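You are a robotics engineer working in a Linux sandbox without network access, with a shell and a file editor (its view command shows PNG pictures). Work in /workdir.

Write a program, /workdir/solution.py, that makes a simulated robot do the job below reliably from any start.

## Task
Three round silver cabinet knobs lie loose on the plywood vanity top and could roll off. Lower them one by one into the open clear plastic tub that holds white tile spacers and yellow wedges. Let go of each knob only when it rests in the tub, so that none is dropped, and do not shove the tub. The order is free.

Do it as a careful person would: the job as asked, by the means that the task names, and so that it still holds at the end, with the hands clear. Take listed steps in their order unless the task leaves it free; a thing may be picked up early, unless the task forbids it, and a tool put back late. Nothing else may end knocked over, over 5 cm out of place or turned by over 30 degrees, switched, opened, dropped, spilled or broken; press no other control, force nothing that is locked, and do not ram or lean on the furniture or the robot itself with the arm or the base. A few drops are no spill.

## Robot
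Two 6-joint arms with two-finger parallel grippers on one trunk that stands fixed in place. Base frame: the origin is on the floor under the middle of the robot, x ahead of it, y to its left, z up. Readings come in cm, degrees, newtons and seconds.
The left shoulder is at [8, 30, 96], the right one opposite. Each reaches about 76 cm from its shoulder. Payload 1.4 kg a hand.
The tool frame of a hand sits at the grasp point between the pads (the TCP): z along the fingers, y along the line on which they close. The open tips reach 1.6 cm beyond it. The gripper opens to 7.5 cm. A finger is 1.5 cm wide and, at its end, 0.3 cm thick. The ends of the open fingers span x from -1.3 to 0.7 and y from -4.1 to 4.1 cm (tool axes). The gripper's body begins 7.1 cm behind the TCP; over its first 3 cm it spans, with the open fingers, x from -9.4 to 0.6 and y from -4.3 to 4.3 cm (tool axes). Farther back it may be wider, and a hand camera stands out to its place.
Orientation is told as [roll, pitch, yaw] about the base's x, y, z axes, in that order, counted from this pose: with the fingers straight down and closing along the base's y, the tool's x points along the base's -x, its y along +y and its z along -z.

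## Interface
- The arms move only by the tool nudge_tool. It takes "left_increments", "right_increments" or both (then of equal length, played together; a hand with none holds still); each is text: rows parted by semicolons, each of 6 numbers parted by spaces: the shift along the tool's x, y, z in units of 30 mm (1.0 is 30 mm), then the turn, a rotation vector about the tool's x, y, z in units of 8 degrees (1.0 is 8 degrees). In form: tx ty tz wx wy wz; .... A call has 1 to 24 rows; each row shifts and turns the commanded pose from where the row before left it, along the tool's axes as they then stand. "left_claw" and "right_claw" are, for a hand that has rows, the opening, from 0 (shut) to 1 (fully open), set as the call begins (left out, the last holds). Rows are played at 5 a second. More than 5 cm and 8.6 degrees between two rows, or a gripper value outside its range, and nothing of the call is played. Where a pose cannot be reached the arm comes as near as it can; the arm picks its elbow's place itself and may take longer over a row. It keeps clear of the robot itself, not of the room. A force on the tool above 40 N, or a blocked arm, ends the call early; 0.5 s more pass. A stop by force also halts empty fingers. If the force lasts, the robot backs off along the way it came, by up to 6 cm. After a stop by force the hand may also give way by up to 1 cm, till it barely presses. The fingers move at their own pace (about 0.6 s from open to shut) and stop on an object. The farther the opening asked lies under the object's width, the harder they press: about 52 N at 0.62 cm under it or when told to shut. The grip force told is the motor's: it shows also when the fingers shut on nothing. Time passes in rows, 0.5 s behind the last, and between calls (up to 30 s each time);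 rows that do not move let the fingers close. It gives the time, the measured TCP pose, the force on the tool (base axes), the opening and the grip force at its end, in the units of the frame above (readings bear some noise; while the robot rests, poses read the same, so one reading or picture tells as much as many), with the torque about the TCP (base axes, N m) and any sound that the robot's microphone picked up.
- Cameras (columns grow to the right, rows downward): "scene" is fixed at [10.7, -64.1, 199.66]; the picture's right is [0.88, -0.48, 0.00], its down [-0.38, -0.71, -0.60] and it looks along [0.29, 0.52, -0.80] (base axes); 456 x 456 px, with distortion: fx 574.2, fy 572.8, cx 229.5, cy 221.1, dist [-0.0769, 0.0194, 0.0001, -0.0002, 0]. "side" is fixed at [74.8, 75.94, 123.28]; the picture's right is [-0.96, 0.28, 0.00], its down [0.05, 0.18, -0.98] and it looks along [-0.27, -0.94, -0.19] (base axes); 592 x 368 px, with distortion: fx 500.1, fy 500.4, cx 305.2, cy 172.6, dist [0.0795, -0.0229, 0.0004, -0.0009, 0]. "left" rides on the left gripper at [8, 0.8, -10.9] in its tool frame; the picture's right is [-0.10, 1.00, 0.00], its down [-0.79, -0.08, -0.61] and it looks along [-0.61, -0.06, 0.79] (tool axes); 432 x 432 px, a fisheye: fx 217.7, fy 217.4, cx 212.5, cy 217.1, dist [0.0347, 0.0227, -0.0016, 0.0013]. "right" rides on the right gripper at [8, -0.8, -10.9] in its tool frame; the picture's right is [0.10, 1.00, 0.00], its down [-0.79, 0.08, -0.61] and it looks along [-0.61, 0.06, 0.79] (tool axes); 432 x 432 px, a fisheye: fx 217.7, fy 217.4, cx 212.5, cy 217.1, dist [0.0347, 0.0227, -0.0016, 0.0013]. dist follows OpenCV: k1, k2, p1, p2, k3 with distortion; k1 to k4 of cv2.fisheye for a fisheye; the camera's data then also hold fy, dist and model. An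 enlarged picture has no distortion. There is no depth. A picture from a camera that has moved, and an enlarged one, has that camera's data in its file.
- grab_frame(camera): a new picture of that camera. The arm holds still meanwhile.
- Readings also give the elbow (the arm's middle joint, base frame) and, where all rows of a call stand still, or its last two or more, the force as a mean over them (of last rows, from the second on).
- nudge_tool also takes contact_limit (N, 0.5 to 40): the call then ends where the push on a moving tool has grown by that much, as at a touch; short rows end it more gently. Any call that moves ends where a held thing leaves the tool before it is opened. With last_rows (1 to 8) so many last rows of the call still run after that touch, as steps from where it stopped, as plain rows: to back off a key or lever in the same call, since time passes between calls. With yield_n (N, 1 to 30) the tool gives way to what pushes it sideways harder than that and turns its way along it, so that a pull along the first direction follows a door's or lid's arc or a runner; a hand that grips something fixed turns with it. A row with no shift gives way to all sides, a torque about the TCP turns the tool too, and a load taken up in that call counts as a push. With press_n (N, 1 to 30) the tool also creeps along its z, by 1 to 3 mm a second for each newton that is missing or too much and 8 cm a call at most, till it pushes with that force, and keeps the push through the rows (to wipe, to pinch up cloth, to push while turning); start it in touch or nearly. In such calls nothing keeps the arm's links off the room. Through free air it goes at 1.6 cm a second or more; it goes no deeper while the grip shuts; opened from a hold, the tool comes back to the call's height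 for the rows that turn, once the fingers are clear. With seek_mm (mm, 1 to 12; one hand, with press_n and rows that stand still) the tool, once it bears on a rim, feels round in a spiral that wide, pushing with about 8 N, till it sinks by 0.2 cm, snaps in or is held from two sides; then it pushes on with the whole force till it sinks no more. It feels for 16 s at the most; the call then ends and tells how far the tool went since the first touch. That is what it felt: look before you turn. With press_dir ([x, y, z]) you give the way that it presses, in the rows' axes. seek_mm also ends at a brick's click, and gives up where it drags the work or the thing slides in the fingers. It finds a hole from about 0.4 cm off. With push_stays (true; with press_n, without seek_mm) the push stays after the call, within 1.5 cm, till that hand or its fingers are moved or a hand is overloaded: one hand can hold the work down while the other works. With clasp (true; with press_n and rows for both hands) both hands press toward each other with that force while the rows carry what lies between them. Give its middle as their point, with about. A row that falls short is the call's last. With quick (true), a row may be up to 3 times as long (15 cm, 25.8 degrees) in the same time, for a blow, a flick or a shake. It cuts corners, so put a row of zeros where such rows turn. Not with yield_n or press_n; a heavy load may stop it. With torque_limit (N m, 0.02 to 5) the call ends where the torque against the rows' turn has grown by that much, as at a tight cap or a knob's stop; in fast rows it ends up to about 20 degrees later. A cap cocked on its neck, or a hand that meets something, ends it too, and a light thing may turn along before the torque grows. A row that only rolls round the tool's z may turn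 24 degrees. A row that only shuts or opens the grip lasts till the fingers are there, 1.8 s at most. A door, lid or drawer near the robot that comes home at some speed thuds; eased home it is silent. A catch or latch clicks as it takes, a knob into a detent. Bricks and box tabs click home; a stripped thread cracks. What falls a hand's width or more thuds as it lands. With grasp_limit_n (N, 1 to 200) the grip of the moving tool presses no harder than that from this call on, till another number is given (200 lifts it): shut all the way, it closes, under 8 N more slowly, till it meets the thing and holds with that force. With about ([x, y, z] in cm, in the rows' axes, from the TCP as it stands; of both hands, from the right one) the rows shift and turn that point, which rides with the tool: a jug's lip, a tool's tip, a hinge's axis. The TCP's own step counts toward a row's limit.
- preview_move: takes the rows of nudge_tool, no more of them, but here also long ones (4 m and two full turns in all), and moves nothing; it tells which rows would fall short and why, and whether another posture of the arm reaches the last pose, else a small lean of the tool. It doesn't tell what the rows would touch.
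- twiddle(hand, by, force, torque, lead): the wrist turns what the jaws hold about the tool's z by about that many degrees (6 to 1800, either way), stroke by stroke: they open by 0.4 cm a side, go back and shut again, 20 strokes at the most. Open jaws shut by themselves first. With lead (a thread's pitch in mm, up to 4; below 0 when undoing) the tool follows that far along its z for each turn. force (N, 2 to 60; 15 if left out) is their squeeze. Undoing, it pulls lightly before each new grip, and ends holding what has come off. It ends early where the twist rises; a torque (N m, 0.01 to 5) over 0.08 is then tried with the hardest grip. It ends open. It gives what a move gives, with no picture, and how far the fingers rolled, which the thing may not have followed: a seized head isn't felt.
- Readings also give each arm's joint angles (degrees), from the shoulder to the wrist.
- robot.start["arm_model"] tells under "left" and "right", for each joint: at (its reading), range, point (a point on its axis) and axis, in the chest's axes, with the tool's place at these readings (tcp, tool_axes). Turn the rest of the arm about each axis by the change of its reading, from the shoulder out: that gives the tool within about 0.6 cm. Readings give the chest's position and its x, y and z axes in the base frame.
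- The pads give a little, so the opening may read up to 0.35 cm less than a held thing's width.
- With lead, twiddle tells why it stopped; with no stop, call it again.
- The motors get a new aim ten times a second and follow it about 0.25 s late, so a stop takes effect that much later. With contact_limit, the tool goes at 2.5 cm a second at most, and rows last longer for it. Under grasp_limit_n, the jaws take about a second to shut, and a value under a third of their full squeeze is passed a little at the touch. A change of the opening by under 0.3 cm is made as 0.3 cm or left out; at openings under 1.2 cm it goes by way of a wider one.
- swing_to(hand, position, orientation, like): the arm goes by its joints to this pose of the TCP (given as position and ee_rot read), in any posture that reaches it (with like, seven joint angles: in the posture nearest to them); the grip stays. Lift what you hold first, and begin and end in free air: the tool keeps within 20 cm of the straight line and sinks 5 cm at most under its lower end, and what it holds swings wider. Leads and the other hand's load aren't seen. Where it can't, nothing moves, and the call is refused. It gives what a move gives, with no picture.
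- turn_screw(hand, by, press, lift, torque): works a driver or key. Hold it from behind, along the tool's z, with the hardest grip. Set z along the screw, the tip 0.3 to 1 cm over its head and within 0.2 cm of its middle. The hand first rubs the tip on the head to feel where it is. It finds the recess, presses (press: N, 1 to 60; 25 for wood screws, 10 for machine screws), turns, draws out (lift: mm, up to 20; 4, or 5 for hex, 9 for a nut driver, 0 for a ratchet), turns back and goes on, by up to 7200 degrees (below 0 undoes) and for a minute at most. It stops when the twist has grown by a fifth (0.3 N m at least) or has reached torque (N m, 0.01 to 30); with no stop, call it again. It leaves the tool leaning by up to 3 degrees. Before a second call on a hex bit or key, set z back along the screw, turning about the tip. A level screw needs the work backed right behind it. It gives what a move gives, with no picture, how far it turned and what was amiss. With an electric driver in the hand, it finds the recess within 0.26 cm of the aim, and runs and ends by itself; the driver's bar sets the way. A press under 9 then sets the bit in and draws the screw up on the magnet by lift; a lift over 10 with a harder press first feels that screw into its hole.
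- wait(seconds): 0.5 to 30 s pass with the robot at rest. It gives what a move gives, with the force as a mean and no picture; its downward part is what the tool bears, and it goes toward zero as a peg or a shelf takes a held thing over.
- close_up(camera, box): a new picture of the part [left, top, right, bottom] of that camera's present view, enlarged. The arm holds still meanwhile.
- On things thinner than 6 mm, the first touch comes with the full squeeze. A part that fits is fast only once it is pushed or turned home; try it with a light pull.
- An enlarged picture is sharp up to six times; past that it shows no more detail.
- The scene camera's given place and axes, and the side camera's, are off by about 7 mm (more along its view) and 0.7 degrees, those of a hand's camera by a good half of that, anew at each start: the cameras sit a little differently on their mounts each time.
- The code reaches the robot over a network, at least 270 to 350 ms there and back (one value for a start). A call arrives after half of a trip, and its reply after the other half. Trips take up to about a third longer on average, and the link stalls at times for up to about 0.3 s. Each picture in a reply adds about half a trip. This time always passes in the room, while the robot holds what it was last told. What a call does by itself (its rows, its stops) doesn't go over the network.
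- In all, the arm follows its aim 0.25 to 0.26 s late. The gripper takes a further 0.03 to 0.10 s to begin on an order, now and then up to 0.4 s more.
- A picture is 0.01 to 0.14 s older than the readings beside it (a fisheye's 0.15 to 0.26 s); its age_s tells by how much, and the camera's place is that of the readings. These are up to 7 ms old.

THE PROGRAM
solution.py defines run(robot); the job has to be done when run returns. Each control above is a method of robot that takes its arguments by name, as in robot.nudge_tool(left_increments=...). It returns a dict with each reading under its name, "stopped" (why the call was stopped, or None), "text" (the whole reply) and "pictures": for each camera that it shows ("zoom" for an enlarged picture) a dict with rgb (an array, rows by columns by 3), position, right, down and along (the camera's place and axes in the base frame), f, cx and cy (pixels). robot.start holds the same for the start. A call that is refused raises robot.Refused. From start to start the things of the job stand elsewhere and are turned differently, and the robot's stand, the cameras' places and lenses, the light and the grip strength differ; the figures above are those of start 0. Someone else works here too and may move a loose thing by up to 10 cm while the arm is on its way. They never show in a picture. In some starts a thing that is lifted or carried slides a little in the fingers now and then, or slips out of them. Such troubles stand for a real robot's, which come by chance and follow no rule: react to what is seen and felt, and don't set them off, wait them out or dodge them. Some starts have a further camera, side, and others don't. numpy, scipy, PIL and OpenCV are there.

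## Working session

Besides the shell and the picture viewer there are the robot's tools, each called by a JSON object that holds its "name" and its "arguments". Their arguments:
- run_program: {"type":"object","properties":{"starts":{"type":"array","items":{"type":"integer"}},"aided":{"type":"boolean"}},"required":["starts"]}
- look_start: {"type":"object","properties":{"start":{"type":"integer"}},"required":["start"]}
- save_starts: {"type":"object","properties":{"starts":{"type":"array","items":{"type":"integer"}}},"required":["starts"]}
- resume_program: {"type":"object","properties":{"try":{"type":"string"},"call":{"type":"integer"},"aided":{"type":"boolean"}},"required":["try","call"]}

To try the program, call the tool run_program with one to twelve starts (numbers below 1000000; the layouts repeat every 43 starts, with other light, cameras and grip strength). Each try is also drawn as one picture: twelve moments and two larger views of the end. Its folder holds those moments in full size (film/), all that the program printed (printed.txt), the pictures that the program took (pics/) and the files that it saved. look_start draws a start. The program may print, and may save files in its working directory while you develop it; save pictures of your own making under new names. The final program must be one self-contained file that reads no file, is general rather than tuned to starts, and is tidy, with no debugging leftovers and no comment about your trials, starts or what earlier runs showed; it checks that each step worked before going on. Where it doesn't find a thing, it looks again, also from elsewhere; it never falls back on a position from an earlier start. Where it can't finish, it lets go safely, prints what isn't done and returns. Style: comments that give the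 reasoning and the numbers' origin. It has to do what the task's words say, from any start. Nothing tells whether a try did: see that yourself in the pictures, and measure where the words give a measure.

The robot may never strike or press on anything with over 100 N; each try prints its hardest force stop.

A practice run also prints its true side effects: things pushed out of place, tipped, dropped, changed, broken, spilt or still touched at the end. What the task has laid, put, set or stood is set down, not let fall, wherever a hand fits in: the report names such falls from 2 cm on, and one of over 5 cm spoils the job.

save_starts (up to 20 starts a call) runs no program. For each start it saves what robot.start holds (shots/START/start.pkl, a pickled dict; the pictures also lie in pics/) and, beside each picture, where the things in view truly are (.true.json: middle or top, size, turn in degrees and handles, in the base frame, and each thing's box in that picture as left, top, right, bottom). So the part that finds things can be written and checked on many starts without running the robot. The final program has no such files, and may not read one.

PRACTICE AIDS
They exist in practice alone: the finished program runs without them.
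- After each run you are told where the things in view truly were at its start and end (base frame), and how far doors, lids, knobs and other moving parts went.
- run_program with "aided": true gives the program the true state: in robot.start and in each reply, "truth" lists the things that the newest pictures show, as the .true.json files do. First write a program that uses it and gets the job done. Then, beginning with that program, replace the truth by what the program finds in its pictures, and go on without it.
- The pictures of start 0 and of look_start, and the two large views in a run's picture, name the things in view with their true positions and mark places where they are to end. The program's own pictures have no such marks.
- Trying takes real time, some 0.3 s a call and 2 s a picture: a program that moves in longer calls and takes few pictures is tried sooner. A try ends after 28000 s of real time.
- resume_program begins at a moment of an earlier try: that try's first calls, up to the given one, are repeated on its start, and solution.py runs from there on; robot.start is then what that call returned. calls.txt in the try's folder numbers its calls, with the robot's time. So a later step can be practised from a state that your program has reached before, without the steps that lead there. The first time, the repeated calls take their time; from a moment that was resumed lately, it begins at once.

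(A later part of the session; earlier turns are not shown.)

{"name": "run_program", "arguments": {"starts": [31,32,33,34,35,36]}}

```text
start 31: the program ran to its end; ended at 337 s after 207 calls; force stops 0; side effects: none; picture: runs/055_start31/film.png
truly, at the start (base frame, cm): cabinet knob middle [47.5, 19.2, 90.8], turned 34.0 degrees; clear plastic tub middle [61.0, 2.8, 93.5], turned -155.0 degrees; cabinet knob middle [47.7, -6.0, 90.8], turned 28.0 degrees; cabinet knob middle [42.1, -2.1, 90.8], turned -160.0 degrees; construction screw middle [45.9, -19.5, 90.4], turned -88.0 degrees; construction screw middle [45.9, -19.5, 91.2], turned 92.0 degrees; construction screw middle [45.9, -19.5, 92.0], turned -88.0 degrees; construction screw middle [45.9, -19.5, 92.8], turned 91.0 degrees; construction screw middle [47.0, -20.1, 90.4], turned 92.0 degrees; construction screw middle [45.9, -19.5, 93.6], turned -88.0 degrees; construction screw middle [47.0, -20.1, 91.2], turned -88.0 degrees; construction screw middle [47.0, -20.1, 92.0], turned 92.0 degrees; construction screw middle [47.0, -20.1, 92.8], turned -88.0 degrees; construction screw middle [47.0, -20.1, 93.6], turned 91.0 degrees; construction screw middle [48.0, -19.4, 90.4], turned -89.0 degrees; construction screw middle [48.0, -19.4, 91.2], turned 92.0 degrees
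truly, at the end (base frame, cm): cabinet knob middle [64.8, 1.8, 93.9], turned -7.0 degrees; clear plastic tub middle [61.0, 2.8, 93.5], turned -155.0 degrees; cabinet knob middle [61.6, -0.4, 93.6], turned 12.0 degrees; cabinet knob middle [62.2, 3.9, 93.6], turned 169.0 degrees; construction screw middle [45.9, -19.5, 93.6], turned -88.0 degrees; construction screw middle [45.9, -19.5, 92.8], turned 91.0 degrees; bit holder middle [48.6, -21.5, 94.7], turned -88.0 degrees; construction screw middle [47.0, -20.1, 93.6], turned 91.0 degrees; construction screw middle [47.0, -20.1, 92.8], turned -88.0 degrees; construction screw middle [45.9, -19.5, 90.4], turned -88.0 degrees; screw box middle [48.5, -19.7, 98.0], turned -88.0 degrees; construction screw middle [48.0, -19.4, 93.6], turned -89.0 degrees; construction screw middle [48.0, -19.4, 92.0], turned -88.0 degrees; construction screw middle [49.0, -20.0, 93.6], turned 92.0 degrees; construction screw middle [49.0, -20.0, 92.8], turned -88.0 degrees; construction screw middle [48.0, -19.4, 90.4], turned -89.0 degrees
truly, parts that move: screw box lid turns from 0 (shut) to 168 (open) degrees: -0 at the start, -0 to -0 on the way, -0 at the end
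Setback: the knob is not where it was.
3 of 3 knobs were set down in the tub.

start 32: the program ran to its end; ended at 315 s after 216 calls; force stops 0; side effects: deck spacer tipped; wedge tipped; picture: runs/055_start32/film.png
truly, at the start (base frame, cm): cabinet knob middle [50.2, 27.8, 90.8], turned 114.0 degrees; clear plastic tub middle [61.2, 6.5, 93.5], turned 90.0 degrees; cabinet knob middle [55.0, -4.3, 90.8], turned 94.0 degrees; cabinet knob middle [49.7, 12.7, 90.8], turned -107.0 degrees; construction screw middle [45.9, -14.5, 90.4], turned -88.0 degrees; construction screw middle [45.9, -14.5, 91.2], turned 92.0 degrees; construction screw middle [45.9, -14.5, 92.0], turned -88.0 degrees; construction screw middle [45.9, -14.5, 92.8], turned 91.0 degrees; construction screw middle [47.0, -15.1, 90.4], turned 92.0 degrees; construction screw middle [47.0, -15.1, 91.2], turned -88.0 degrees; construction screw middle [45.9, -14.5, 93.6], turned -88.0 degrees; construction screw middle [47.0, -15.1, 92.0], turned 92.0 degrees; construction screw middle [47.0, -15.1, 92.8], turned -88.0 degrees; construction screw middle [47.0, -15.1, 93.6], turned 91.0 degrees; bit holder middle [48.6, -16.5, 94.7], turned -88.0 degrees; construction screw middle [48.0, -14.4, 90.4], turned -89.0 degrees
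truly, at the end (base frame, cm): cabinet knob middle [66.1, 7.5, 92.5], turned 112.0 degrees; clear plastic tub middle [62.3, 7.3, 93.5], turned 90.0 degrees; cabinet knob middle [63.0, 10.1, 92.2], turned 103.0 degrees; cabinet knob middle [61.1, 5.3, 93.4], turned -85.0 degrees; construction screw middle [45.9, -14.5, 93.6], turned -88.0 degrees; construction screw middle [45.9, -14.5, 92.8], turned 91.0 degrees; bit holder middle [48.6, -16.5, 94.7], turned -88.0 degrees; construction screw middle [47.0, -15.1, 93.6], turned 91.0 degrees; construction screw middle [47.0, -15.1, 92.8], turned -88.0 degrees; construction screw middle [47.0, -15.1, 92.0], turned 92.0 degrees; construction screw middle [47.0, -15.1, 90.4], turned 92.0 degrees
truly, parts that move: screw box lid turns from 0 (shut) to 168 (open) degrees: -0 at the start, -0 to -0 on the way, -0 at the end
3 of 3 knobs were set down in the tub.

start 33: the program ran to its end; ended at 370 s after 218 calls; force stops 0; side effects: none; picture: runs/055_start33/film.png
truly, at the start (base frame, cm): cabinet knob middle [54.9, 22.5, 90.8], turned 2.0 degrees; clear plastic tub middle [55.8, 3.2, 93.5], turned 85.0 degrees; cabinet knob middle [40.9, 8.9, 90.8], turned 171.0 degrees; cabinet knob middle [43.5, 2.6, 90.8], turned -23.0 degrees; construction screw middle [40.9, -19.5, 90.4], turned -88.0 degrees; construction screw middle [40.9, -19.5, 91.2], turned 92.0 degrees; construction screw middle [42.0, -20.1, 90.4], turned 92.0 degrees; construction screw middle [40.9, -19.5, 92.0], turned -88.0 degrees; construction screw middle [42.0, -20.1, 91.2], turned -88.0 degrees; construction screw middle [42.0, -20.1, 92.0], turned 92.0 degrees; construction screw middle [40.9, -19.5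, 92.8], turned 91.0 degrees; construction screw middle [42.0, -20.1, 92.8], turned -88.0 degrees; construction screw middle [40.9, -19.5, 93.6], turned -88.0 degrees; construction screw middle [42.0, -20.1, 93.6], turned 91.0 degrees; bit holder middle [43.6, -21.5, 94.7], turned -88.0 degrees; construction screw middle [43.0, -19.4, 90.4], turned -89.0 degrees
truly, at the end (base frame, cm): cabinet knob middle [53.8, 2.8, 93.6], turned 5.0 degrees; clear plastic tub middle [55.8, 3.2, 93.5], turned 85.0 degrees; cabinet knob middle [56.0, 6.0, 93.9], turned -175.0 degrees; cabinet knob middle [58.9, 3.1, 93.7], turned -27.0 degrees; bit holder middle [43.6, -21.5, 94.7], turned -88.0 degrees; construction screw middle [40.9, -19.5, 92.8], turned 91.0 degrees; construction screw middle [42.0, -20.1, 93.6], turned 91.0 degrees; construction screw middle [40.9, -19.5, 91.2], turned 92.0 degrees; construction screw middle [42.0, -20.1, 92.0], turned 92.0 degrees; construction screw middle [42.0, -20.1, 90.4], turned 92.0 degrees; screw box middle [43.5, -19.7, 98.0], turned -88.0 degrees; construction screw middle [43.0, -19.4, 93.6], turned -89.0 degrees; construction screw middle [43.0, -19.4, 92.8], turned 92.0 degrees; construction screw middle [44.0, -20.0, 93.6], turned 92.0 degrees; construction screw middle [43.0, -19.4, 91.2], turned 92.0 degrees; construction screw middle [44.0, -20.0, 92.0], turned 92.0 degrees
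truly, parts that move: screw box lid turns from 0 (shut) to 168 (open) degrees: -0 at the start, -0 to -0 on the way, -0 at the end
Setback: the knob may have been moved.
3 of 3 knobs were set down in the tub.

start 34: the program ran to its end; ended at 208 s after 126 calls; force stops 0; side effects: none; picture: runs/055_start34/film.png
truly, at the start (base frame, cm): cabinet knob middle [56.6, 14.5, 90.8], turned -163.0 degrees; clear plastic tub middle [61.5, 0.7, 93.5], turned -90.0 degrees; cabinet knob middle [57.0, -9.8, 90.8], turned 105.0 degrees; cabinet knob middle [48.2, 10.1, 90.8], turned 10.0 degrees; construction screw middle [45.9, -19.5, 90.4], turned -88.0 degrees; construction screw middle [45.9, -19.5, 91.2], turned 92.0 degrees; construction screw middle [45.9, -19.5, 92.0], turned -88.0 degrees; construction screw middle [45.9, -19.5, 92.8], turned 91.0 degrees; construction screw middle [47.0, -20.1, 90.4], turned 92.0 degrees; construction screw middle [45.9, -19.5, 93.6], turned -88.0 degrees; construction screw middle [47.0, -20.1, 92.0], turned 92.0 degrees; construction screw middle [47.0, -20.1, 92.8], turned -88.0 degrees; construction screw middle [47.0, -20.1, 93.6], turned 91.0 degrees; construction screw middle [48.0, -19.4, 90.4], turned -89.0 degrees; construction screw middle [48.0, -19.4, 91.2], turned 92.0 degrees; construction screw middle [48.0, -19.4, 92.0], turned -88.0 degrees
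truly, at the end (base frame, cm): cabinet knob middle [64.0, 2.9, 93.8], turned -155.0 degrees; clear plastic tub middle [61.5, 0.7, 93.5], turned -90.0 degrees; cabinet knob middle [57.0, -9.8, 90.8], turned 105.0 degrees; cabinet knob middle [61.6, -0.2, 93.6], turned 20.0 degrees; construction screw middle [45.9, -19.5, 93.6], turned -88.0 degrees; construction screw middle [45.9, -19.5, 92.8], turned 91.0 degrees; construction screw middle [45.9, -19.5, 92.0], turned -88.0 degrees; bit holder middle [48.6, -21.5, 94.7], turned -88.0 degrees; construction screw middle [47.0, -20.1, 93.6], turned 91.0 degrees; construction screw middle [47.0, -20.1, 92.8], turned -88.0 degrees; construction screw middle [45.9, -19.5, 90.4], turned -88.0 degrees; construction screw middle [47.0, -20.1, 92.0], turned 92.0 degrees; construction screw middle [47.0, -20.1, 90.4], turned 92.0 degrees; screw box middle [48.5, -19.7, 98.0], turned -88.0 degrees; construction screw middle [48.0, -19.4, 93.6], turned -89.0 degrees; construction screw middle [48.0, -19.4, 92.8], turned 92.0 degrees
Setback: the knob is not where it was.
2 of 3 knobs were set down in the tub.
Not done: a knob is still on the vanity, at x 57, y -12.

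start 35: the program ran to its end; ended at 290 s after 172 calls; force stops 0; side effects: none; picture: runs/055_start35/film.png
truly, at the start (base frame, cm): cabinet knob middle [45.5, 20.1, 90.8], turned 58.0 degrees; clear plastic tub middle [55.4, 4.9, 93.5], turned -92.0 degrees; cabinet knob middle [41.2, -6.4, 90.8], turned 14.0 degrees; cabinet knob middle [36.3, 19.5, 90.8], turned -3.0 degrees; construction screw middle [40.9, -19.5, 90.4], turned -88.0 degrees; construction screw middle [40.9, -19.5, 91.2], turned 92.0 degrees; construction screw middle [42.0, -20.1, 90.4], turned 92.0 degrees; construction screw middle [40.9, -19.5, 92.0], turned -88.0 degrees; construction screw middle [42.0, -20.1, 91.2], turned -88.0 degrees; construction screw middle [42.0, -20.1, 92.0], turned 92.0 degrees; construction screw middle [40.9, -19.5, 92.8], turned 91.0 degrees; construction screw middle [42.0, -20.1, 92.8], turned -88.0 degrees; construction screw middle [40.9, -19.5, 93.6], turned -88.0 degrees; construction screw middle [42.0, -20.1, 93.6], turned 91.0 degrees; bit holder middle [43.6, -21.5, 94.7], turned -88.0 degrees; construction screw middle [43.0, -19.4, 90.4], turned -89.0 degrees
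truly, at the end (base frame, cm): cabinet knob middle [55.2, 1.8, 93.9], turned -7.0 degrees; clear plastic tub middle [55.4, 4.9, 93.5], turned -92.0 degrees; cabinet knob middle [58.5, 5.9, 93.6], turned 61.0 degrees; cabinet knob middle [54.8, 5.7, 93.7], turned 24.0 degrees; bit holder middle [43.6, -21.5, 94.7], turned -88.0 degrees; construction screw middle [40.9, -19.5, 93.6], turned -88.0 degrees; construction screw middle [42.0, -20.1, 93.6], turned 91.0 degrees; screw box middle [43.5, -19.7, 98.0], turned -88.0 degrees; construction screw middle [43.0, -19.4, 93.6], turned -89.0 degrees; construction screw middle [44.0, -20.0, 93.6], turned 92.0 degrees; screw box lid middle [43.5, -19.7, 107.3], turned to -0.0 degrees (shut 0.0, open 168.0); construction screw middle [45.0, -19.3, 93.6], turned -88.0 degrees; construction screw middle [46.1, -19.9, 93.6], turned 92.0 degrees
truly, parts that move: screw box lid turns from 0 (shut) to 168 (open) degrees: -0 at the start, -0 to -0 on the way, -0 at the end
3 of 3 knobs were set down in the tub.

start 36: the program ran to its end; ended at 303 s after 200 calls; force stops 0; side effects: none; picture: runs/055_start36/film.png
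truly, at the start (base frame, cm): cabinet knob middle [57.1, 31.9, 90.8], turned -134.0 degrees; clear plastic tub middle [61.2, 4.2, 93.5], turned -76.0 degrees; cabinet knob middle [43.8, -4.8, 90.8], turned 177.0 degrees; cabinet knob middle [42.4, 17.7, 90.8], turned 98.0 degrees; construction screw middle [45.9, -14.5, 90.4], turned -88.0 degrees; construction screw middle [45.9, -14.5, 91.2], turned 92.0 degrees; construction screw middle [45.9, -14.5, 92.0], turned -88.0 degrees; construction screw middle [45.9, -14.5, 92.8], turned 91.0 degrees; construction screw middle [47.0, -15.1, 90.4], turned 92.0 degrees; construction screw middle [47.0, -15.1, 91.2], turned -88.0 degrees; construction screw middle [45.9, -14.5, 93.6], turned -88.0 degrees; construction screw middle [47.0, -15.1, 92.0], turned 92.0 degrees; construction screw middle [47.0, -15.1, 92.8], turned -88.0 degrees; construction screw middle [47.0, -15.1, 93.6], turned 91.0 degrees; bit holder middle [48.6, -16.5, 94.7], turned -88.0 degrees; construction screw middle [48.0, -14.4, 91.2], turned 92.0 degrees
truly, at the end (base frame, cm): cabinet knob middle [60.5, 4.7, 93.7], turned -121.0 degrees; clear plastic tub middle [61.2, 4.2, 93.5], turned -76.0 degrees; cabinet knob middle [61.9, 1.4, 93.9], turned 179.0 degrees; cabinet knob middle [63.0, 7.3, 93.8], turned 78.0 degrees
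truly, parts that move: screw box lid turns from 0 (shut) to 168 (open) degrees: -0 at the start, -0 to -0 on the way, -0 at the end; left chest top drawer slides from 0 (shut) to 412 (open) mm: 0 at the start, 0 to 0 on the way, 0 at the end
Setback: the knob is not where it was.
3 of 3 knobs were set down in the tub.
```

View /workdir/runs/055_start32/film.png

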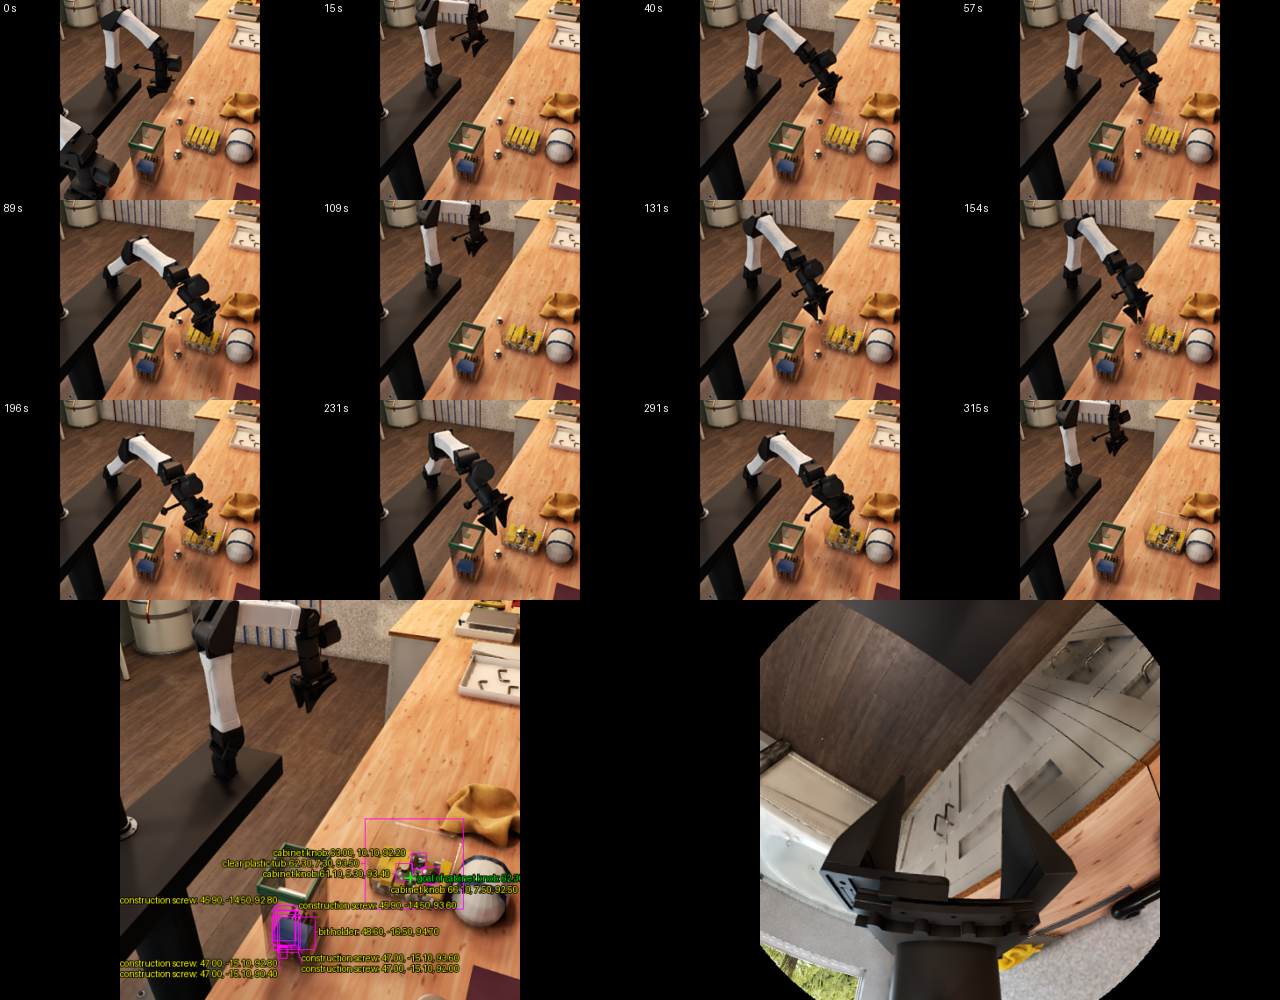

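View /workdir/runs/055_start34/film.png

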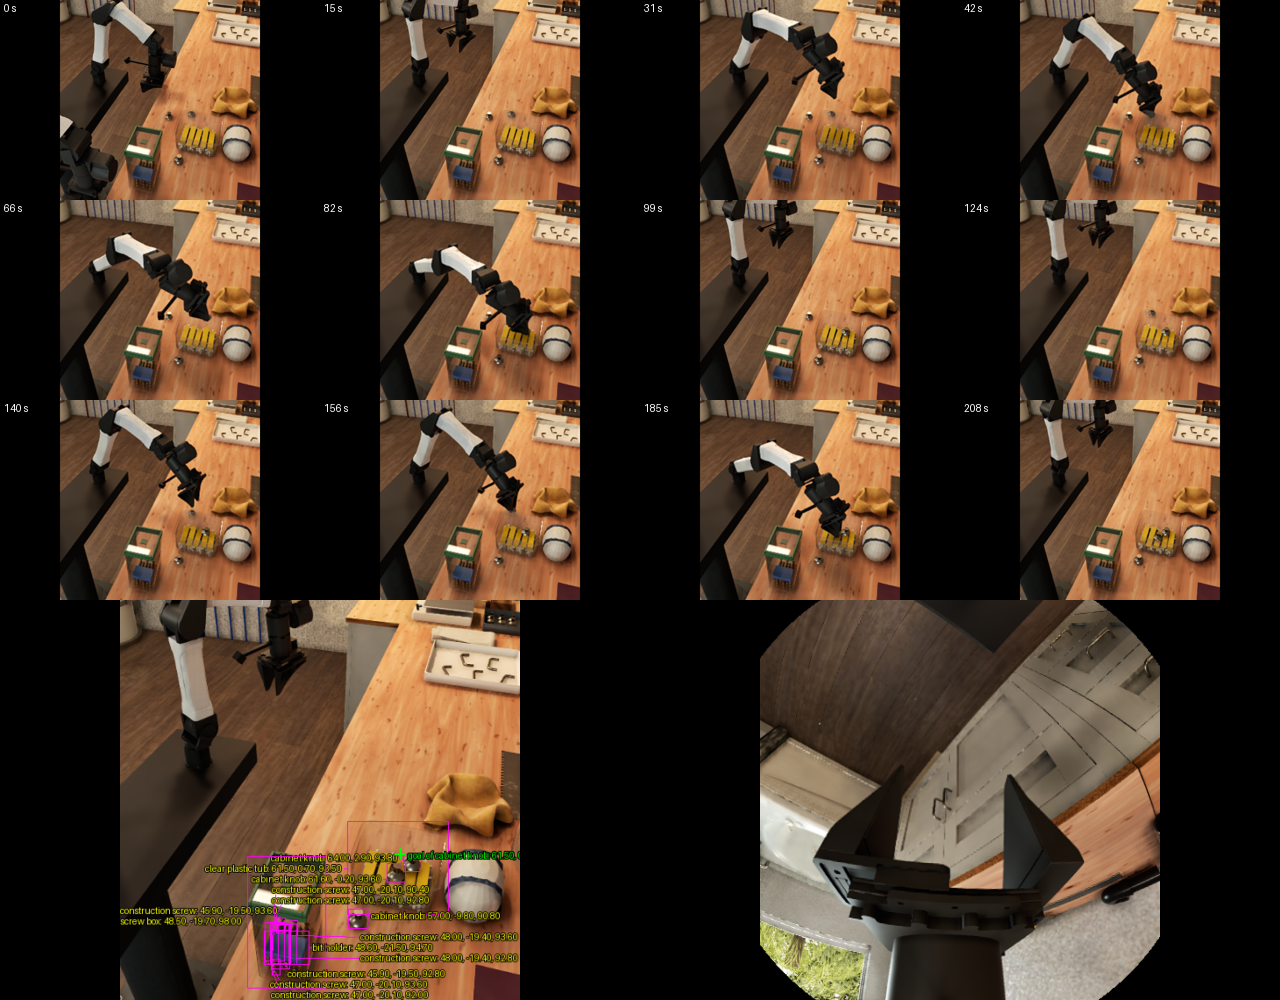

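```bash
cd /workdir && cat src/d_plan.py
```

```text
# ---------------------------------------------------------------------------------------- planning

PICK_OPENING = 4.6  # 0.7 cm to spare on either side of a knob's head
PICK_HOVER = 6.0  # from this high the hand camera sees a knob well, and the fingers clear it by 3.5 cm
PICK_TILT = 40  # about what it takes to reach into the tub, so that the knob lands nearly level
RELEASE_OPENING = 3.8  # no wider, to keep off the tub's walls and the other knobs
RIM_HOVER = 3.0  # a knob crosses the tub's rim so high: the stretched arm sags by up to 1.4 cm
DIP = 3.0  # while it is drawn back, the joints' friction and lag let a hand sink so far below its line
KNOB_SPACING = 3.7  # between knobs in the tub: a head's width and a finger
BERTH = 2.7  # so far from the tub's lip and the box a knob can be lifted with a centimetre to spare
ROOMY = 2.5  # more clearance than this is worth nothing more
TIGHT = 0.1  # and less than this is no way to go
STROKE = 3.0  # a pushed knob stays on the pad for so long

Plan = namedtuple("Plan", "hand hover score")
Push = namedtuple("Push", "axes way strokes score")


class Room:
    """What the hands have to keep clear of. The cloth and the mask are too low and far back to matter."""

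    def __init__(self):
        self.tub = self.box = None
        self.loose = []  # knobs on the vanity
        self.stowed = []  # knobs in the tub, in its frame

    def inside_tub(self, points):
        """How far the points lie within the rim, seen from above."""
        if self.tub is None:
            return np.full(np.shape(points)[:-1], -np.inf)
        return -rounded_rectangle(self.tub.local(points)[..., :2], TUB_HALF, TUB_CORNER)

    def off_tub(self, points):
        return -self.inside_tub(points) - TUB_LIP

    def off_box(self, points):
        return rounded_rectangle(self.box.local(points)[..., :2], BOX_HALF, 0.5)

    def berth(self, point):
        """The shift that takes a point beside the tub or the box to where a hand can go straight up."""
        if self.tub is None or self.inside_tub(point) > 0:
            return np.zeros(3)
        return way_out(self.off_tub, point, BERTH) + way_out(self.off_box, point, BERTH)

    def around(self, knob):
        """The room as it is taken to be when that knob is fetched.

        A knob that touches a wall leaves the fingers next to no room, and the errors of measurement
        would often leave none. So walls count as at least half a centimetre off the knob."""
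        room, middle = copy.copy(self), knob.place(KNOB_WAIST)
        room.loose = [other for other in self.loose if other is not knob]
        wanted = KNOB_WIDTH / 2 + 0.5
        overhang = TUB_LIP - TUB_WALL + TUB_DRAFT * (TUB_HEIGHT - 1)
        room.tub = self.tub.moved(-way_out(self.off_tub, middle, wanted - overhang))
        room.box = self.box.moved(-way_out(self.off_box, middle, wanted))
        return room

    def clearance(self, arm, hands, shape):
        """For each pose, the smallest gap between the arm and anything else."""
        points, radii = arm.balls(hands, shape)
        height = points[..., 2] - TOP
        inside = self.inside_tub(points) - TUB_DRAFT * np.maximum(TUB_HEIGHT - height, 0)
        thickness = np.interp(TUB_HEIGHT - height - radii, [1, 2.5], [TUB_LIP, TUB_WALL])
        # Down among the spacers the tub is solid.
        off_wall = np.maximum(np.where(height < SPACER_TOP / 2, -np.inf, inside), -inside - thickness)
        gaps = np.where(radii > 0, height, np.inf)  # the fingers are meant to come down to the top
        for aside, top in ((off_wall, TUB_HEIGHT), (self.off_box(points), BOX_HEIGHT)):
            gaps = np.minimum(gaps, np.hypot(np.maximum(aside, 0), np.maximum(height - top, 0)))
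        # Brushing a knob does less harm than touching the tub or the box, so 1.2 cm less will do.
        for knob in self.loose + [self.tub @ knob for knob in self.stowed]:
            gaps = np.minimum(gaps, np.linalg.norm(points - knob.place(KNOB_MIDDLE), axis=-1) - KNOB_RADIUS + 1.2)
        return np.min(gaps - radii, axis=1)


def rate_descents(arm, room, hands, lift, shape, aside=0.0):
    """For each pose a hover above it, and the worth of the clearance on the way down; -inf if there is none."""
    hovers = arm.linkage.raised(hands, lift).moved(aside)
    usable = arm.reaches(hands) & arm.reaches(hovers)
    gaps = np.where(usable, ROOMY, -np.inf)
    for share in (0, 0.3, 0.65, 1):
        usable &= gaps > TIGHT
        if usable.any():
            on_the_way = hands[usable].towards(hovers[usable], share)
            gaps[usable] = np.minimum(gaps[usable], room.clearance(arm, on_the_way, shape))
    # The hand's place is known to about 0.4 cm, so the first 0.7 cm of clearance count double.
    return hovers, np.where(gaps > TIGHT, np.minimum(gaps, 2 * gaps - 0.7), -np.inf)


def endwise(knob, axes=SQUARE):
    """Whether hands with these axes close more along the knob's axis than across it."""
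    return np.abs(axes[..., 1] @ knob.axes[:, 2]) > 0.66


def grip_point(knob, axes=SQUARE):
    """Where the pads take a knob: across its rim, or by its two flat ends. Anywhere else it tapers, and slips."""
    return np.where(endwise(knob, axes)[..., None], knob.place(KNOB_WAIST), knob.place(KNOB_RIM))


def grip_pose(knob, axes):
    """The hand with the knob between its pads. The tips go down to the vanity, or 1 cm under the grip.

    Seen from the side a finger ends in a square corner; the knob goes to the middle of its width."""
    point = grip_point(knob, axes)
    depth = np.minimum(point[..., 2:] - TOP, 1.0)
    fingers = axes[..., 2]
    ahead = np.clip(depth / np.tan(2 * np.arccos(-fingers[..., 2:])), -0.3, 0.3)
    return Pose(point - depth * UP - ahead * unit(fingers * [1, 1, 0]), axes)


def plan_pick(arm, room, knob, axes=None):
    """The best way for the arm to come down on a knob; with these axes, if any are given."""
    straight = bearing(knob.at - arm.linkage.base)
    turn, tilt = combinations(np.arange(-90, 91, 7.5), np.arange(10, 56, 2.5))
    costs = 0.005 * np.abs(turn) + 0.015 * np.abs(tilt - PICK_TILT) if axes is None else 0
    hands = grip_pose(knob, aimed(straight + turn, tilt) if axes is None else axes[None])
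    aside = room.berth(knob.place(KNOB_WAIST))
    hovers, gaps = rate_descents(arm, room.around(knob), hands, PICK_HOVER, hand_balls(PICK_OPENING), aside)
    # Closing askew on a lying knob would spin it away.
    across = np.abs(hands.axes[:, :, 1] @ knob.axes[:, 2])
    along = np.abs(np.cross(hands.axes[:, :, 1], UP) @ knob.axes[:, 2])
    scores = gaps - costs - 6 * np.minimum(across, along) ** 2
    best = scores.argmax()
    return Plan(hands[best], hovers[best], scores[best])


def plan_lookout(arm, room, hover, backs):
    """A pose at one of these distances behind the hover, where the doubt in the hand's place can do no harm."""
    back, lift, turn = combinations(backs, [0, 3, 6], [0, -40, 40])
    away = turned("Z", turn) @ unit(hover.axes[:, 2] * [-1, -1, 0])
    poses = Pose(hover.at + back[:, None] * away + np.outer(lift, UP), np.tile(hover.axes, (len(back), 1, 1)))
    gaps = room.clearance(arm, poses, hand_balls(arm.width, arm.held))
    enough = np.minimum(gaps, max(arm.doubt, ARM_DOUBT) + 0.7)
    return poses[np.argmax(np.where(arm.reaches(poses), enough, -np.inf))]


def plan_push(arm, taker, room, knob):
    """How the arm can slide a knob along the vanity, with the flat of a finger, to where the taker gets it."""
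    side = np.sign(taker.linkage.base[1] - arm.linkage.base[1])
    rest = room.around(knob)
    # The front edge is not seen, but the box stands back from it, so its middle marks safe ground.
    nearest = min(knob.at[0] - 1, room.box.at[0] - 2)
    best = Push(None, None, 0, -np.inf)
    for heading in range(-45, 46, 15):
        way = side * turned("Z", heading)[:, 1]
        axes = aimed(heading, np.arange(15, 51, 5))
        gaps = np.full(len(axes), ROOMY)
        for strokes in range(7):
            pushed = knob.moved(strokes * STROKE * way)
            _, here = rate_descents(arm, rest, grip_pose(pushed, axes), PICK_HOVER, hand_balls(PICK_OPENING + 1))
            gaps = np.minimum(gaps, here)
            if pushed.at[0] < nearest or gaps.max() < best.score or np.isinf(gaps.max()):
                break
            # The knob may stop a centimetre short.
            score = min(gaps.max(), plan_pick(taker, rest, pushed.moved(-way)).score) - 0.1 * strokes
            if strokes and score > best.score:
                best = Push(axes[gaps.argmax()], way, strokes, score)
    return best


def support_height(spots):
    """How high a knob first touches at spots in the tub's frame: on the highest point under its head."""
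    under = turned("Z", np.arange(0, 360, 30)) @ [KNOB_WIDTH / 2, 0, 0]
    return fill_height(spots[..., None, :] + under).max(axis=-1)


def unsteadiness(spots):
    """How much a knob would upset the loose wedges, as a cost in cm of clearance.

    Neighbours slope opposite ways, so the steps between them grow towards the ends. Over a thin end
    a knob pries the neighbours apart. On a thick end it stands flat, if it keeps off the edge; but
    that of the second wedge has spacers under one side only, and would roll over."""
    wedges = Pose.stack(wedge_poses())
    nearest = np.abs(spots[:, 1:2] - wedges.at[:, 1]).argmin(axis=1)
    along, across, _ = np.einsum("ni,nij->jn", spots - wedges.at[nearest], wedges.axes[nearest])
    return 0.35 * along**2 * ((along < 0) | (np.abs(across) > 0.5) | (nearest == 1))


# Spots on the wedges where a knob may be set down, in the tub's frame.
SPOTS = np.stack(combinations(np.arange(-3.75, 3.8, 0.75), np.arange(-4.8, 4.9, 0.8), [0.0]), axis=-1)
SPOTS[:, 2] = support_height(SPOTS)


def plan_drops(arm, room, held, spots):
    """For each of the spots, the best way to set down a knob that is held so."""
    turn, tilt = combinations(np.arange(-50, 51, 10), np.arange(25, 68, 1.5))
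    axes = aimed(bearing(room.tub.at - arm.linkage.base) + turn, tilt)
    knobs = Pose(np.zeros((len(axes), 3)), axes) @ held
    undersides = np.c_[knobs.place(KNOB_MIDDLE)[:, :2], lowest_point(knobs)]
    places = room.tub.place(spots)[:, None] - undersides
    hands = Pose(places.reshape(-1, 3), np.tile(axes, (len(spots), 1, 1)))
    lift = np.repeat(TUB_HEIGHT + RIM_HOVER - spots[:, 2], len(axes))
    hovers, gaps = rate_descents(arm, room, hands, lift, hand_balls(RELEASE_OPENING, held))
    # A knob that lands on an edge sinks flat when it is let go: the less of that, the better.
    slant = np.abs(np.degrees(np.arccos(np.clip(knobs.axes[:, 2, 2, None], -1, 1))) - KNOB_SLANTS).min(axis=1)
    # The last 1.5 cm of the arm's reach are the least steady.
    gaps -= 0.2 * np.clip(1.5 - arm.linkage.solve(arm.as_read(hands))[1], 0, 1)
    scores = gaps.reshape(len(spots), -1) - 0.003 * np.abs(turn) - 0.015 * slant - unsteadiness(spots)[:, None]
    for knob in room.stowed:
        scores -= crowding(spots, knob.place(KNOB_MIDDLE))[:, None]
    best = np.arange(len(spots)) * len(axes) + scores.argmax(axis=1)
    return Plan(hands[best], hovers[best], scores.max(axis=1))


def crowding(one, other):
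    return 1.5 * np.maximum(KNOB_SPACING - np.linalg.norm((one - other)[..., :2], axis=-1), 0)


def allot(ratings):
    """One of the SPOTS for each knob, given how each rates them, such that the worst off does best."""
    choices = combinations(*[np.argsort(-rating)[:60] for rating in ratings])
    scores = np.array([np.maximum(rating[spots], -9) for rating, spots in zip(ratings, choices)])
    worth = scores.min(axis=0) + 0.3 * scores.mean(axis=0)
    for one, other in itertools.combinations(choices, 2):
        worth -= crowding(SPOTS[one], SPOTS[other])
    return [spots[worth.argmax()] for spots in choices]


def plan_route(arm, room, goal):
    """Straight legs from the hand to the goal, by way of the gate or of poses above and behind the two."""
    start, shape = arm.hand, hand_balls(arm.width, arm.held)
    ends = Pose.stack([start, goal])
    lift, back, side, end = combinations([0, 2, 5, 9, 15], [0, 5, 10, 16, 22], [-6, 0, 6], [0, 1])
    outward = unit((ends.at - arm.linkage.base) * [1, 1, 0])[end]
    lift = lift + ends.at[:, 2].max() - ends.at[end, 2]
    shifts = np.outer(lift, UP) - back[:, None] * outward + side[:, None] * np.cross(UP, outward)
    behind = Pose.stack([arm.gate, *ends[end].moved(shifts)])
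    # Lifting by the shoulder alone takes no more reach than the end itself, however little that has to spare.
    lift, end = combinations([3, 6, 9, 12, 16, 22], [0, 1])
    above = arm.linkage.raised(ends[end], lift)
    vias = Pose.stack([*behind[arm.reaches(behind)], *above[arm.reaches(above, -1)]])
    usable = room.clearance(arm, vias, shape) > 1
    if arm.held is not None:  # a knob is not carried out over the floor
        usable &= vias.at[:, 0] > ends.at[:, 0].min() - 1
    nodes = Pose.stack([start, goal, *vias[usable]])
    wanted = 1.5 + max(arm.doubt, ARM_DOUBT)
    least = min(0.3, room.clearance(arm, ends, shape).min() - 0.1)
    spare = min(0.0, arm.linkage.solve(arm.as_read(ends))[1].min()) - 0.2

    def surcharge(one, other):
        leg = nodes[one].line_to(nodes[other], 1.0, 4)
        gaps = room.clearance(arm, leg, shape)
        if gaps.min() < least or not arm.reaches(leg, spare)[1:].all():
            return np.inf
        stretch = np.linalg.norm((leg.at - arm.linkage.base)[:, :2], axis=1)
        sunk = leg.moved(-np.outer(np.clip(stretch[0] - stretch, 0, DIP), UP))
        return 2 * np.sum(np.maximum(wanted - np.minimum(gaps, room.clearance(arm, sunk, shape)), 0) ** 2)

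    # Legs are costed by length and turn first, and for clearance only once the best route uses them.
    costs = 3 + np.linalg.norm(nodes.at[:, None] - nodes.at, axis=-1) + 0.1 * nodes[:, None].angle_to(nodes)
    checked = set()
    while True:
        totals, following = dijkstra(costs, indices=1, return_predecessors=True)
        if not np.isfinite(totals[0]):
            raise Setback(f"the {arm.name} arm has no clear way")
        route = [0]
        while route[-1] != 1:
            route.append(following[route[-1]])
        fresh = set(zip(route, route[1:])) - checked
        if not fresh:
            return nodes[route[1:]]
        for one, other in fresh:
            costs[other, one] += surcharge(one, other)
        checked |= fresh
```

```bash
cd /workdir && cat dev/tp.py; ls runs/055_start32/pics | grep -v json | tr '\n' ' '; grep -v nudge runs/055_start32/calls.txt | awk '{printf "%s:%s:%s ", $1,$2,substr($4,1,5)}'; sed -n 195,275p src/e_job.py
```

```text
import sys, cv2, numpy as np, glob
# tile pictures of a plain run: tp.py ncols run n1 n2 ...
n=int(sys.argv[1]); run=sys.argv[2]; ims=[]
for a in sys.argv[3:]:
    f=glob.glob('/workdir/runs/%s/pics/%03d_*.png'%(run,int(a)))[0]
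    im=cv2.resize(cv2.imread(f),(480,480)); cv2.putText(im,a,(5,20),0,0.7,(0,255,0),2); ims.append(im)
while len(ims)%n: ims.append(ims[0]*0)
cv2.imwrite('/workdir/v/a.png',np.vstack([np.hstack(ims[i:i+n]) for i in range(0,len(ims),n)]))
000_left.png 000_right.png 000_scene.png 000_side.png 001_zoom.png 006_zoom.png 011_scene.png 012_zoom.png 013_zoom.png 014_zoom.png 015_zoom.png 016_zoom.png 021_zoom.png 022_zoom.png 027_zoom.png 029_zoom.png 038_zoom.png 042_zoom.png 047_zoom.png 052_zoom.png 056_zoom.png 057_left.png 060_left.png 063_left.png 066_left.png 067_zoom.png 080_zoom.png 086_scene.png 087_zoom.png 088_zoom.png 089_zoom.png 090_zoom.png 094_left.png 095_zoom.png 097_zoom.png 105_zoom.png 109_zoom.png 117_zoom.png 120_zoom.png 127_zoom.png 134_zoom.png 139_zoom.png 143_zoom.png 148_zoom.png 149_left.png 152_left.png 155_left.png 157_left.png 158_zoom.png 172_zoom.png 176_scene.png 177_zoom.png 178_zoom.png 179_zoom.png 184_left.png 185_zoom.png 188_left.png 189_zoom.png 190_zoom.png 195_zoom.png 198_zoom.png 205_zoom.png 210_zoom.png 214_zoom.png 215_left.png 219_left.png 222_left.png 225_left.png 226_zoom.png 241_zoom.png 246_scene.png 247_zoom.png 248_zoom.png 249_zoom.png 1:0.2:close 5:7.5:close 9:15.0:grab_ 10:15.6:close 11:16.6:close 12:18.6:close 13:19.7:close 14:20.8:close 17:30.5:close 18:32.0:close 22:36.8:close 24:38.9:close 31:46.1:close 35:50.3:close 39:54.4:close 43:60.6:close 46:69.4:close 47:70.0:grab_ 49:77.3:grab_ 52:81.1:grab_ 54:83.5:grab_ 55:84.3:close 66:99.0:close 70:109.0:grab_ 71:109.6:close 72:110.5:close 73:111.9:close 74:112.8:close 77:122.7:grab_ 78:123.5:close 79:124.4:close 86:132.2:close 90:136.2:close 97:143.8:close 99:145.9:close 106:153.0:close 112:159.7:close 116:163.3:close 120:169.2:close 124:177.9:close 125:178.5:grab_ 127:185.3:grab_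 130:189.4:grab_ 132:191.9:grab_ 133:192.6:close 145:207.4:close 149:217.2:grab_ 150:217.9:close 151:218.7:close 152:220.2:close 156:231.3:grab_ 157:232.2:close 160:236.0:grab_ 161:236.8:close 162:237.8:close 167:243.4:close 169:245.4:close 176:253.1:close 180:259.6:close 184:270.1:close 185:270.9:grab_ 188:277.4:grab_ 191:281.2:grab_ 194:284.8:grab_ 195:285.6:close 209:302.8:close 213:312.1:grab_ 214:312.7:close 215:313.5:close 216:314.5:close                 knob = resting(knob)
            note("candidate", camera.name, knob, quality)
            matches = quality > KNOB_MATCH + (-0.03 if beside_tub else 0.03)
            known = count_near(knob, self.room.loose, 2.5 if camera is self.scene else 5)
            refuted = count_near(knob, self.misses, 1.5) >= 2
            if matches and not known and not refuted and not self.shows_in_tub(near, knob):
                self.room.loose.append(knob)
                found.append(knob)
        return found

    def shows_in_tub(self, view, knob):
        """A knob in the tub stands higher, so when it is taken to rest on the vanity it may come out behind the tub."""
        stowed = [self.room.tub @ other for other in self.room.stowed]
        point = knob.place(KNOB_WAIST)
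        return self.room.inside_tub(point) > 0 or in_line(view.pose.at, point, stowed)

    # Deciding

    def ways(self):
        """For each loose knob: the arms and pushes that may serve, with their ratings of the spots."""
        model = Pose.standing(0, 0)
        held = grip_pose(model, aimed(0, PICK_TILT)).inverse() @ model
        drops = {arm: plan_drops(arm, self.room, held, SPOTS).score for arm in self.arms}

        def rating(score, taker):
            # Near a knob the hand knows the box and the tub only through the scene camera: 0.4 cm less well.
            return np.minimum(score - 0.4, drops[taker]) + 0.1 * (score - ROOMY)

        for knob in self.room.loose:
            ways = [(arm, None, rating(plan_pick(arm, self.room, knob).score, arm)) for arm in self.arms]
            if max(way[2].max() for way in ways) < 0.6:
                for arm, taker in itertools.permutations(self.arms):
                    push = plan_push(arm, taker, self.room, knob)
                    ways.append((arm, push, rating(push.score, taker) - 0.2))
            note("ways", knob, [(way[0].name, way[1] and way[1].strokes, round(float(way[2].max()), 2)) for way in ways])
            if any(np.isfinite(way[2].max()) for way in ways):
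                yield knob, ways

    def choose(self):
        """The next arm and knob, and the push if that knob first has to be brought into reach."""
        tasks = list(self.ways()) if self.room.tub is not None and self.room.loose else []
        if not tasks:
            return None, None, None
        tasks = tasks[:KNOB_COUNT]
        spots = allot([np.max([way[2] for way in ways], axis=0) for _, ways in tasks])
        choices = []
        for (knob, ways), spot in zip(tasks, spots):
            arm, push, _ = max(ways, key=lambda way: (way[2][spot], way[2].max()))
            # A knob that gave trouble waits, and far spots come first, so that no hand reaches over a knob.
            tries = count_near(knob, self.visits, 2)
            reach = np.linalg.norm(self.room.tub.place(SPOTS[spot]) - arm.linkage.base)
            note("task", knob, arm.name, push and push.strokes, SPOTS[spot], tries, reach)
            choices.append(((-tries, push is not None, reach), (arm, knob, push)))
        return max(choices, key=lambda choice: choice[0])[1]

    # Taking a knob

    def match_near(self, arm, knob, reach):
        view = arm.close_up(knob.place(KNOB_MIDDLE), 2.2 + reach)
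        seen, quality = match_knob(view, [knob], reach, 1 + np.linspace(-0.12, 0.12, 5))
        if quality < KNOB_MATCH + 0.05:
            # It may have rolled or toppled. Among so many guesses, chance matches score a little higher.
            other, score = match_knob(view, attitudes(knob), reach, (0.92, 1.0, 1.08))
            note("other", other, score, quality)
            seen, quality = max((seen, quality), (other, score - 0.05), key=by_score)
        note("sight", arm.name, seen, quality, arm.hand)
        if quality < KNOB_MATCH:
            self.miss(arm, knob)
        return seen

    def miss(self, arm, knob):
        arm.doubt = SCENE_DOUBT  # the hand may as well be out of place as the knob
        self.room.loose.remove(knob)
        self.misses.append(self.visits[-1])
        raise Setback("the knob is not where it was")

    def sight_knob(self, arm, knob, reach):
        """Look at a knob on the vanity, and correct its pose and the hand's height and slant."""
        seen = self.match_near(arm, knob, reach)
        if self.room.inside_tub(seen.place(KNOB_WAIST)) > 1 + arm.doubt:  # it shows through the wall
            self.miss(arm, knob)
```

```bash
cd /workdir && python dev/tp.py 3 055_start32 12 87 177 247 172 241 && sed -i 's/480,480/400,400/' dev/tp.py
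```

```text
(no output)
```

View /workdir/v/a.png

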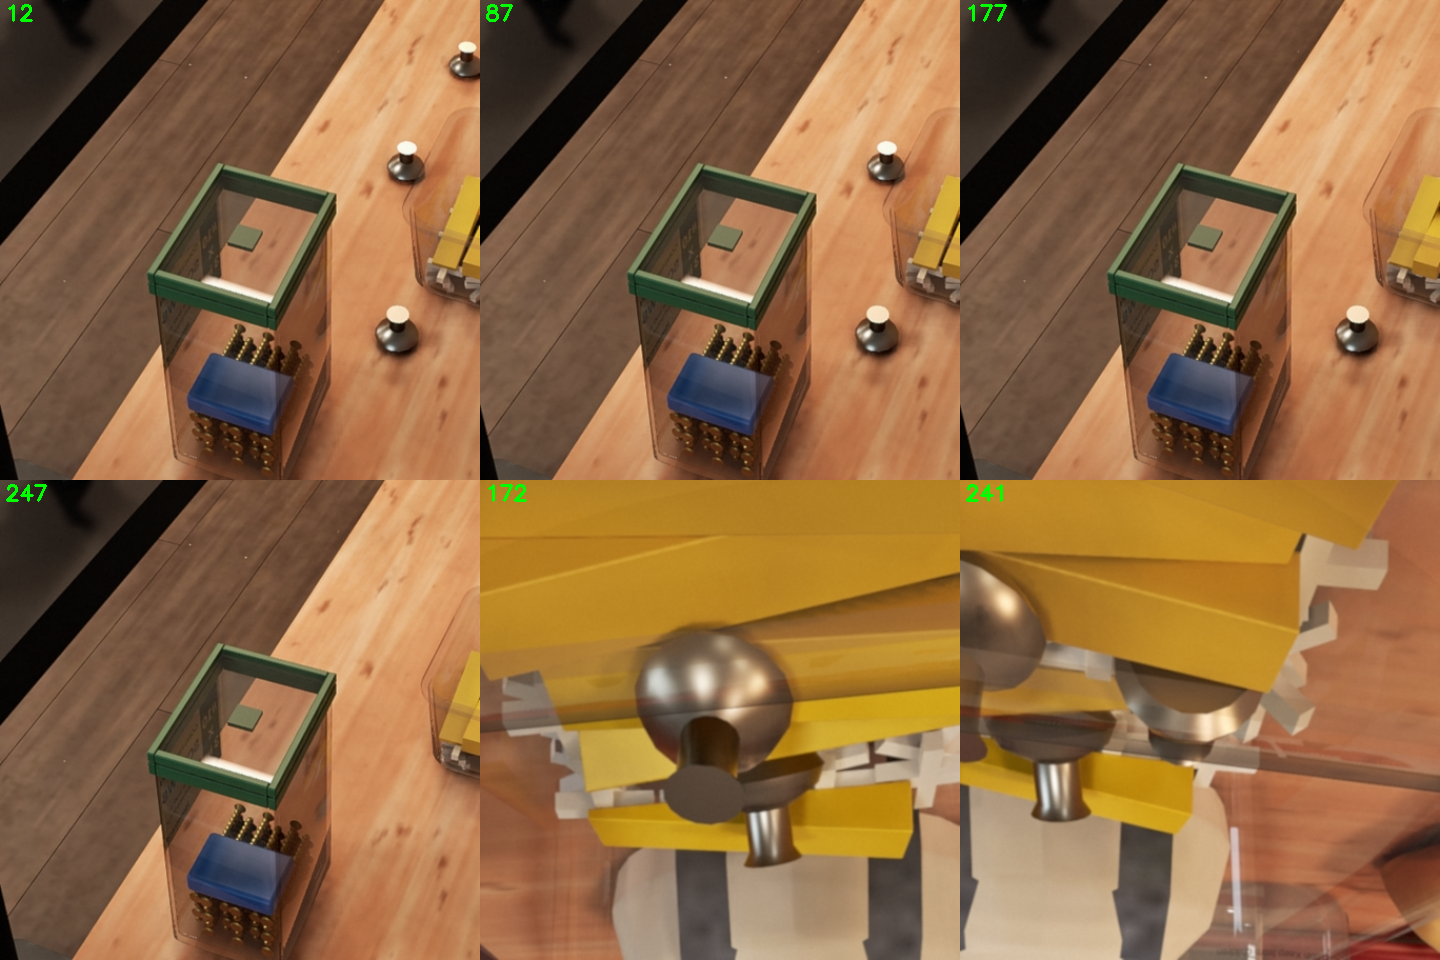

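```bash
cd /workdir && python dev/tp.py 4 055_start32 13 88 178 248 188 205 215 219 222 225 226 80
```

```text
(no output)
```

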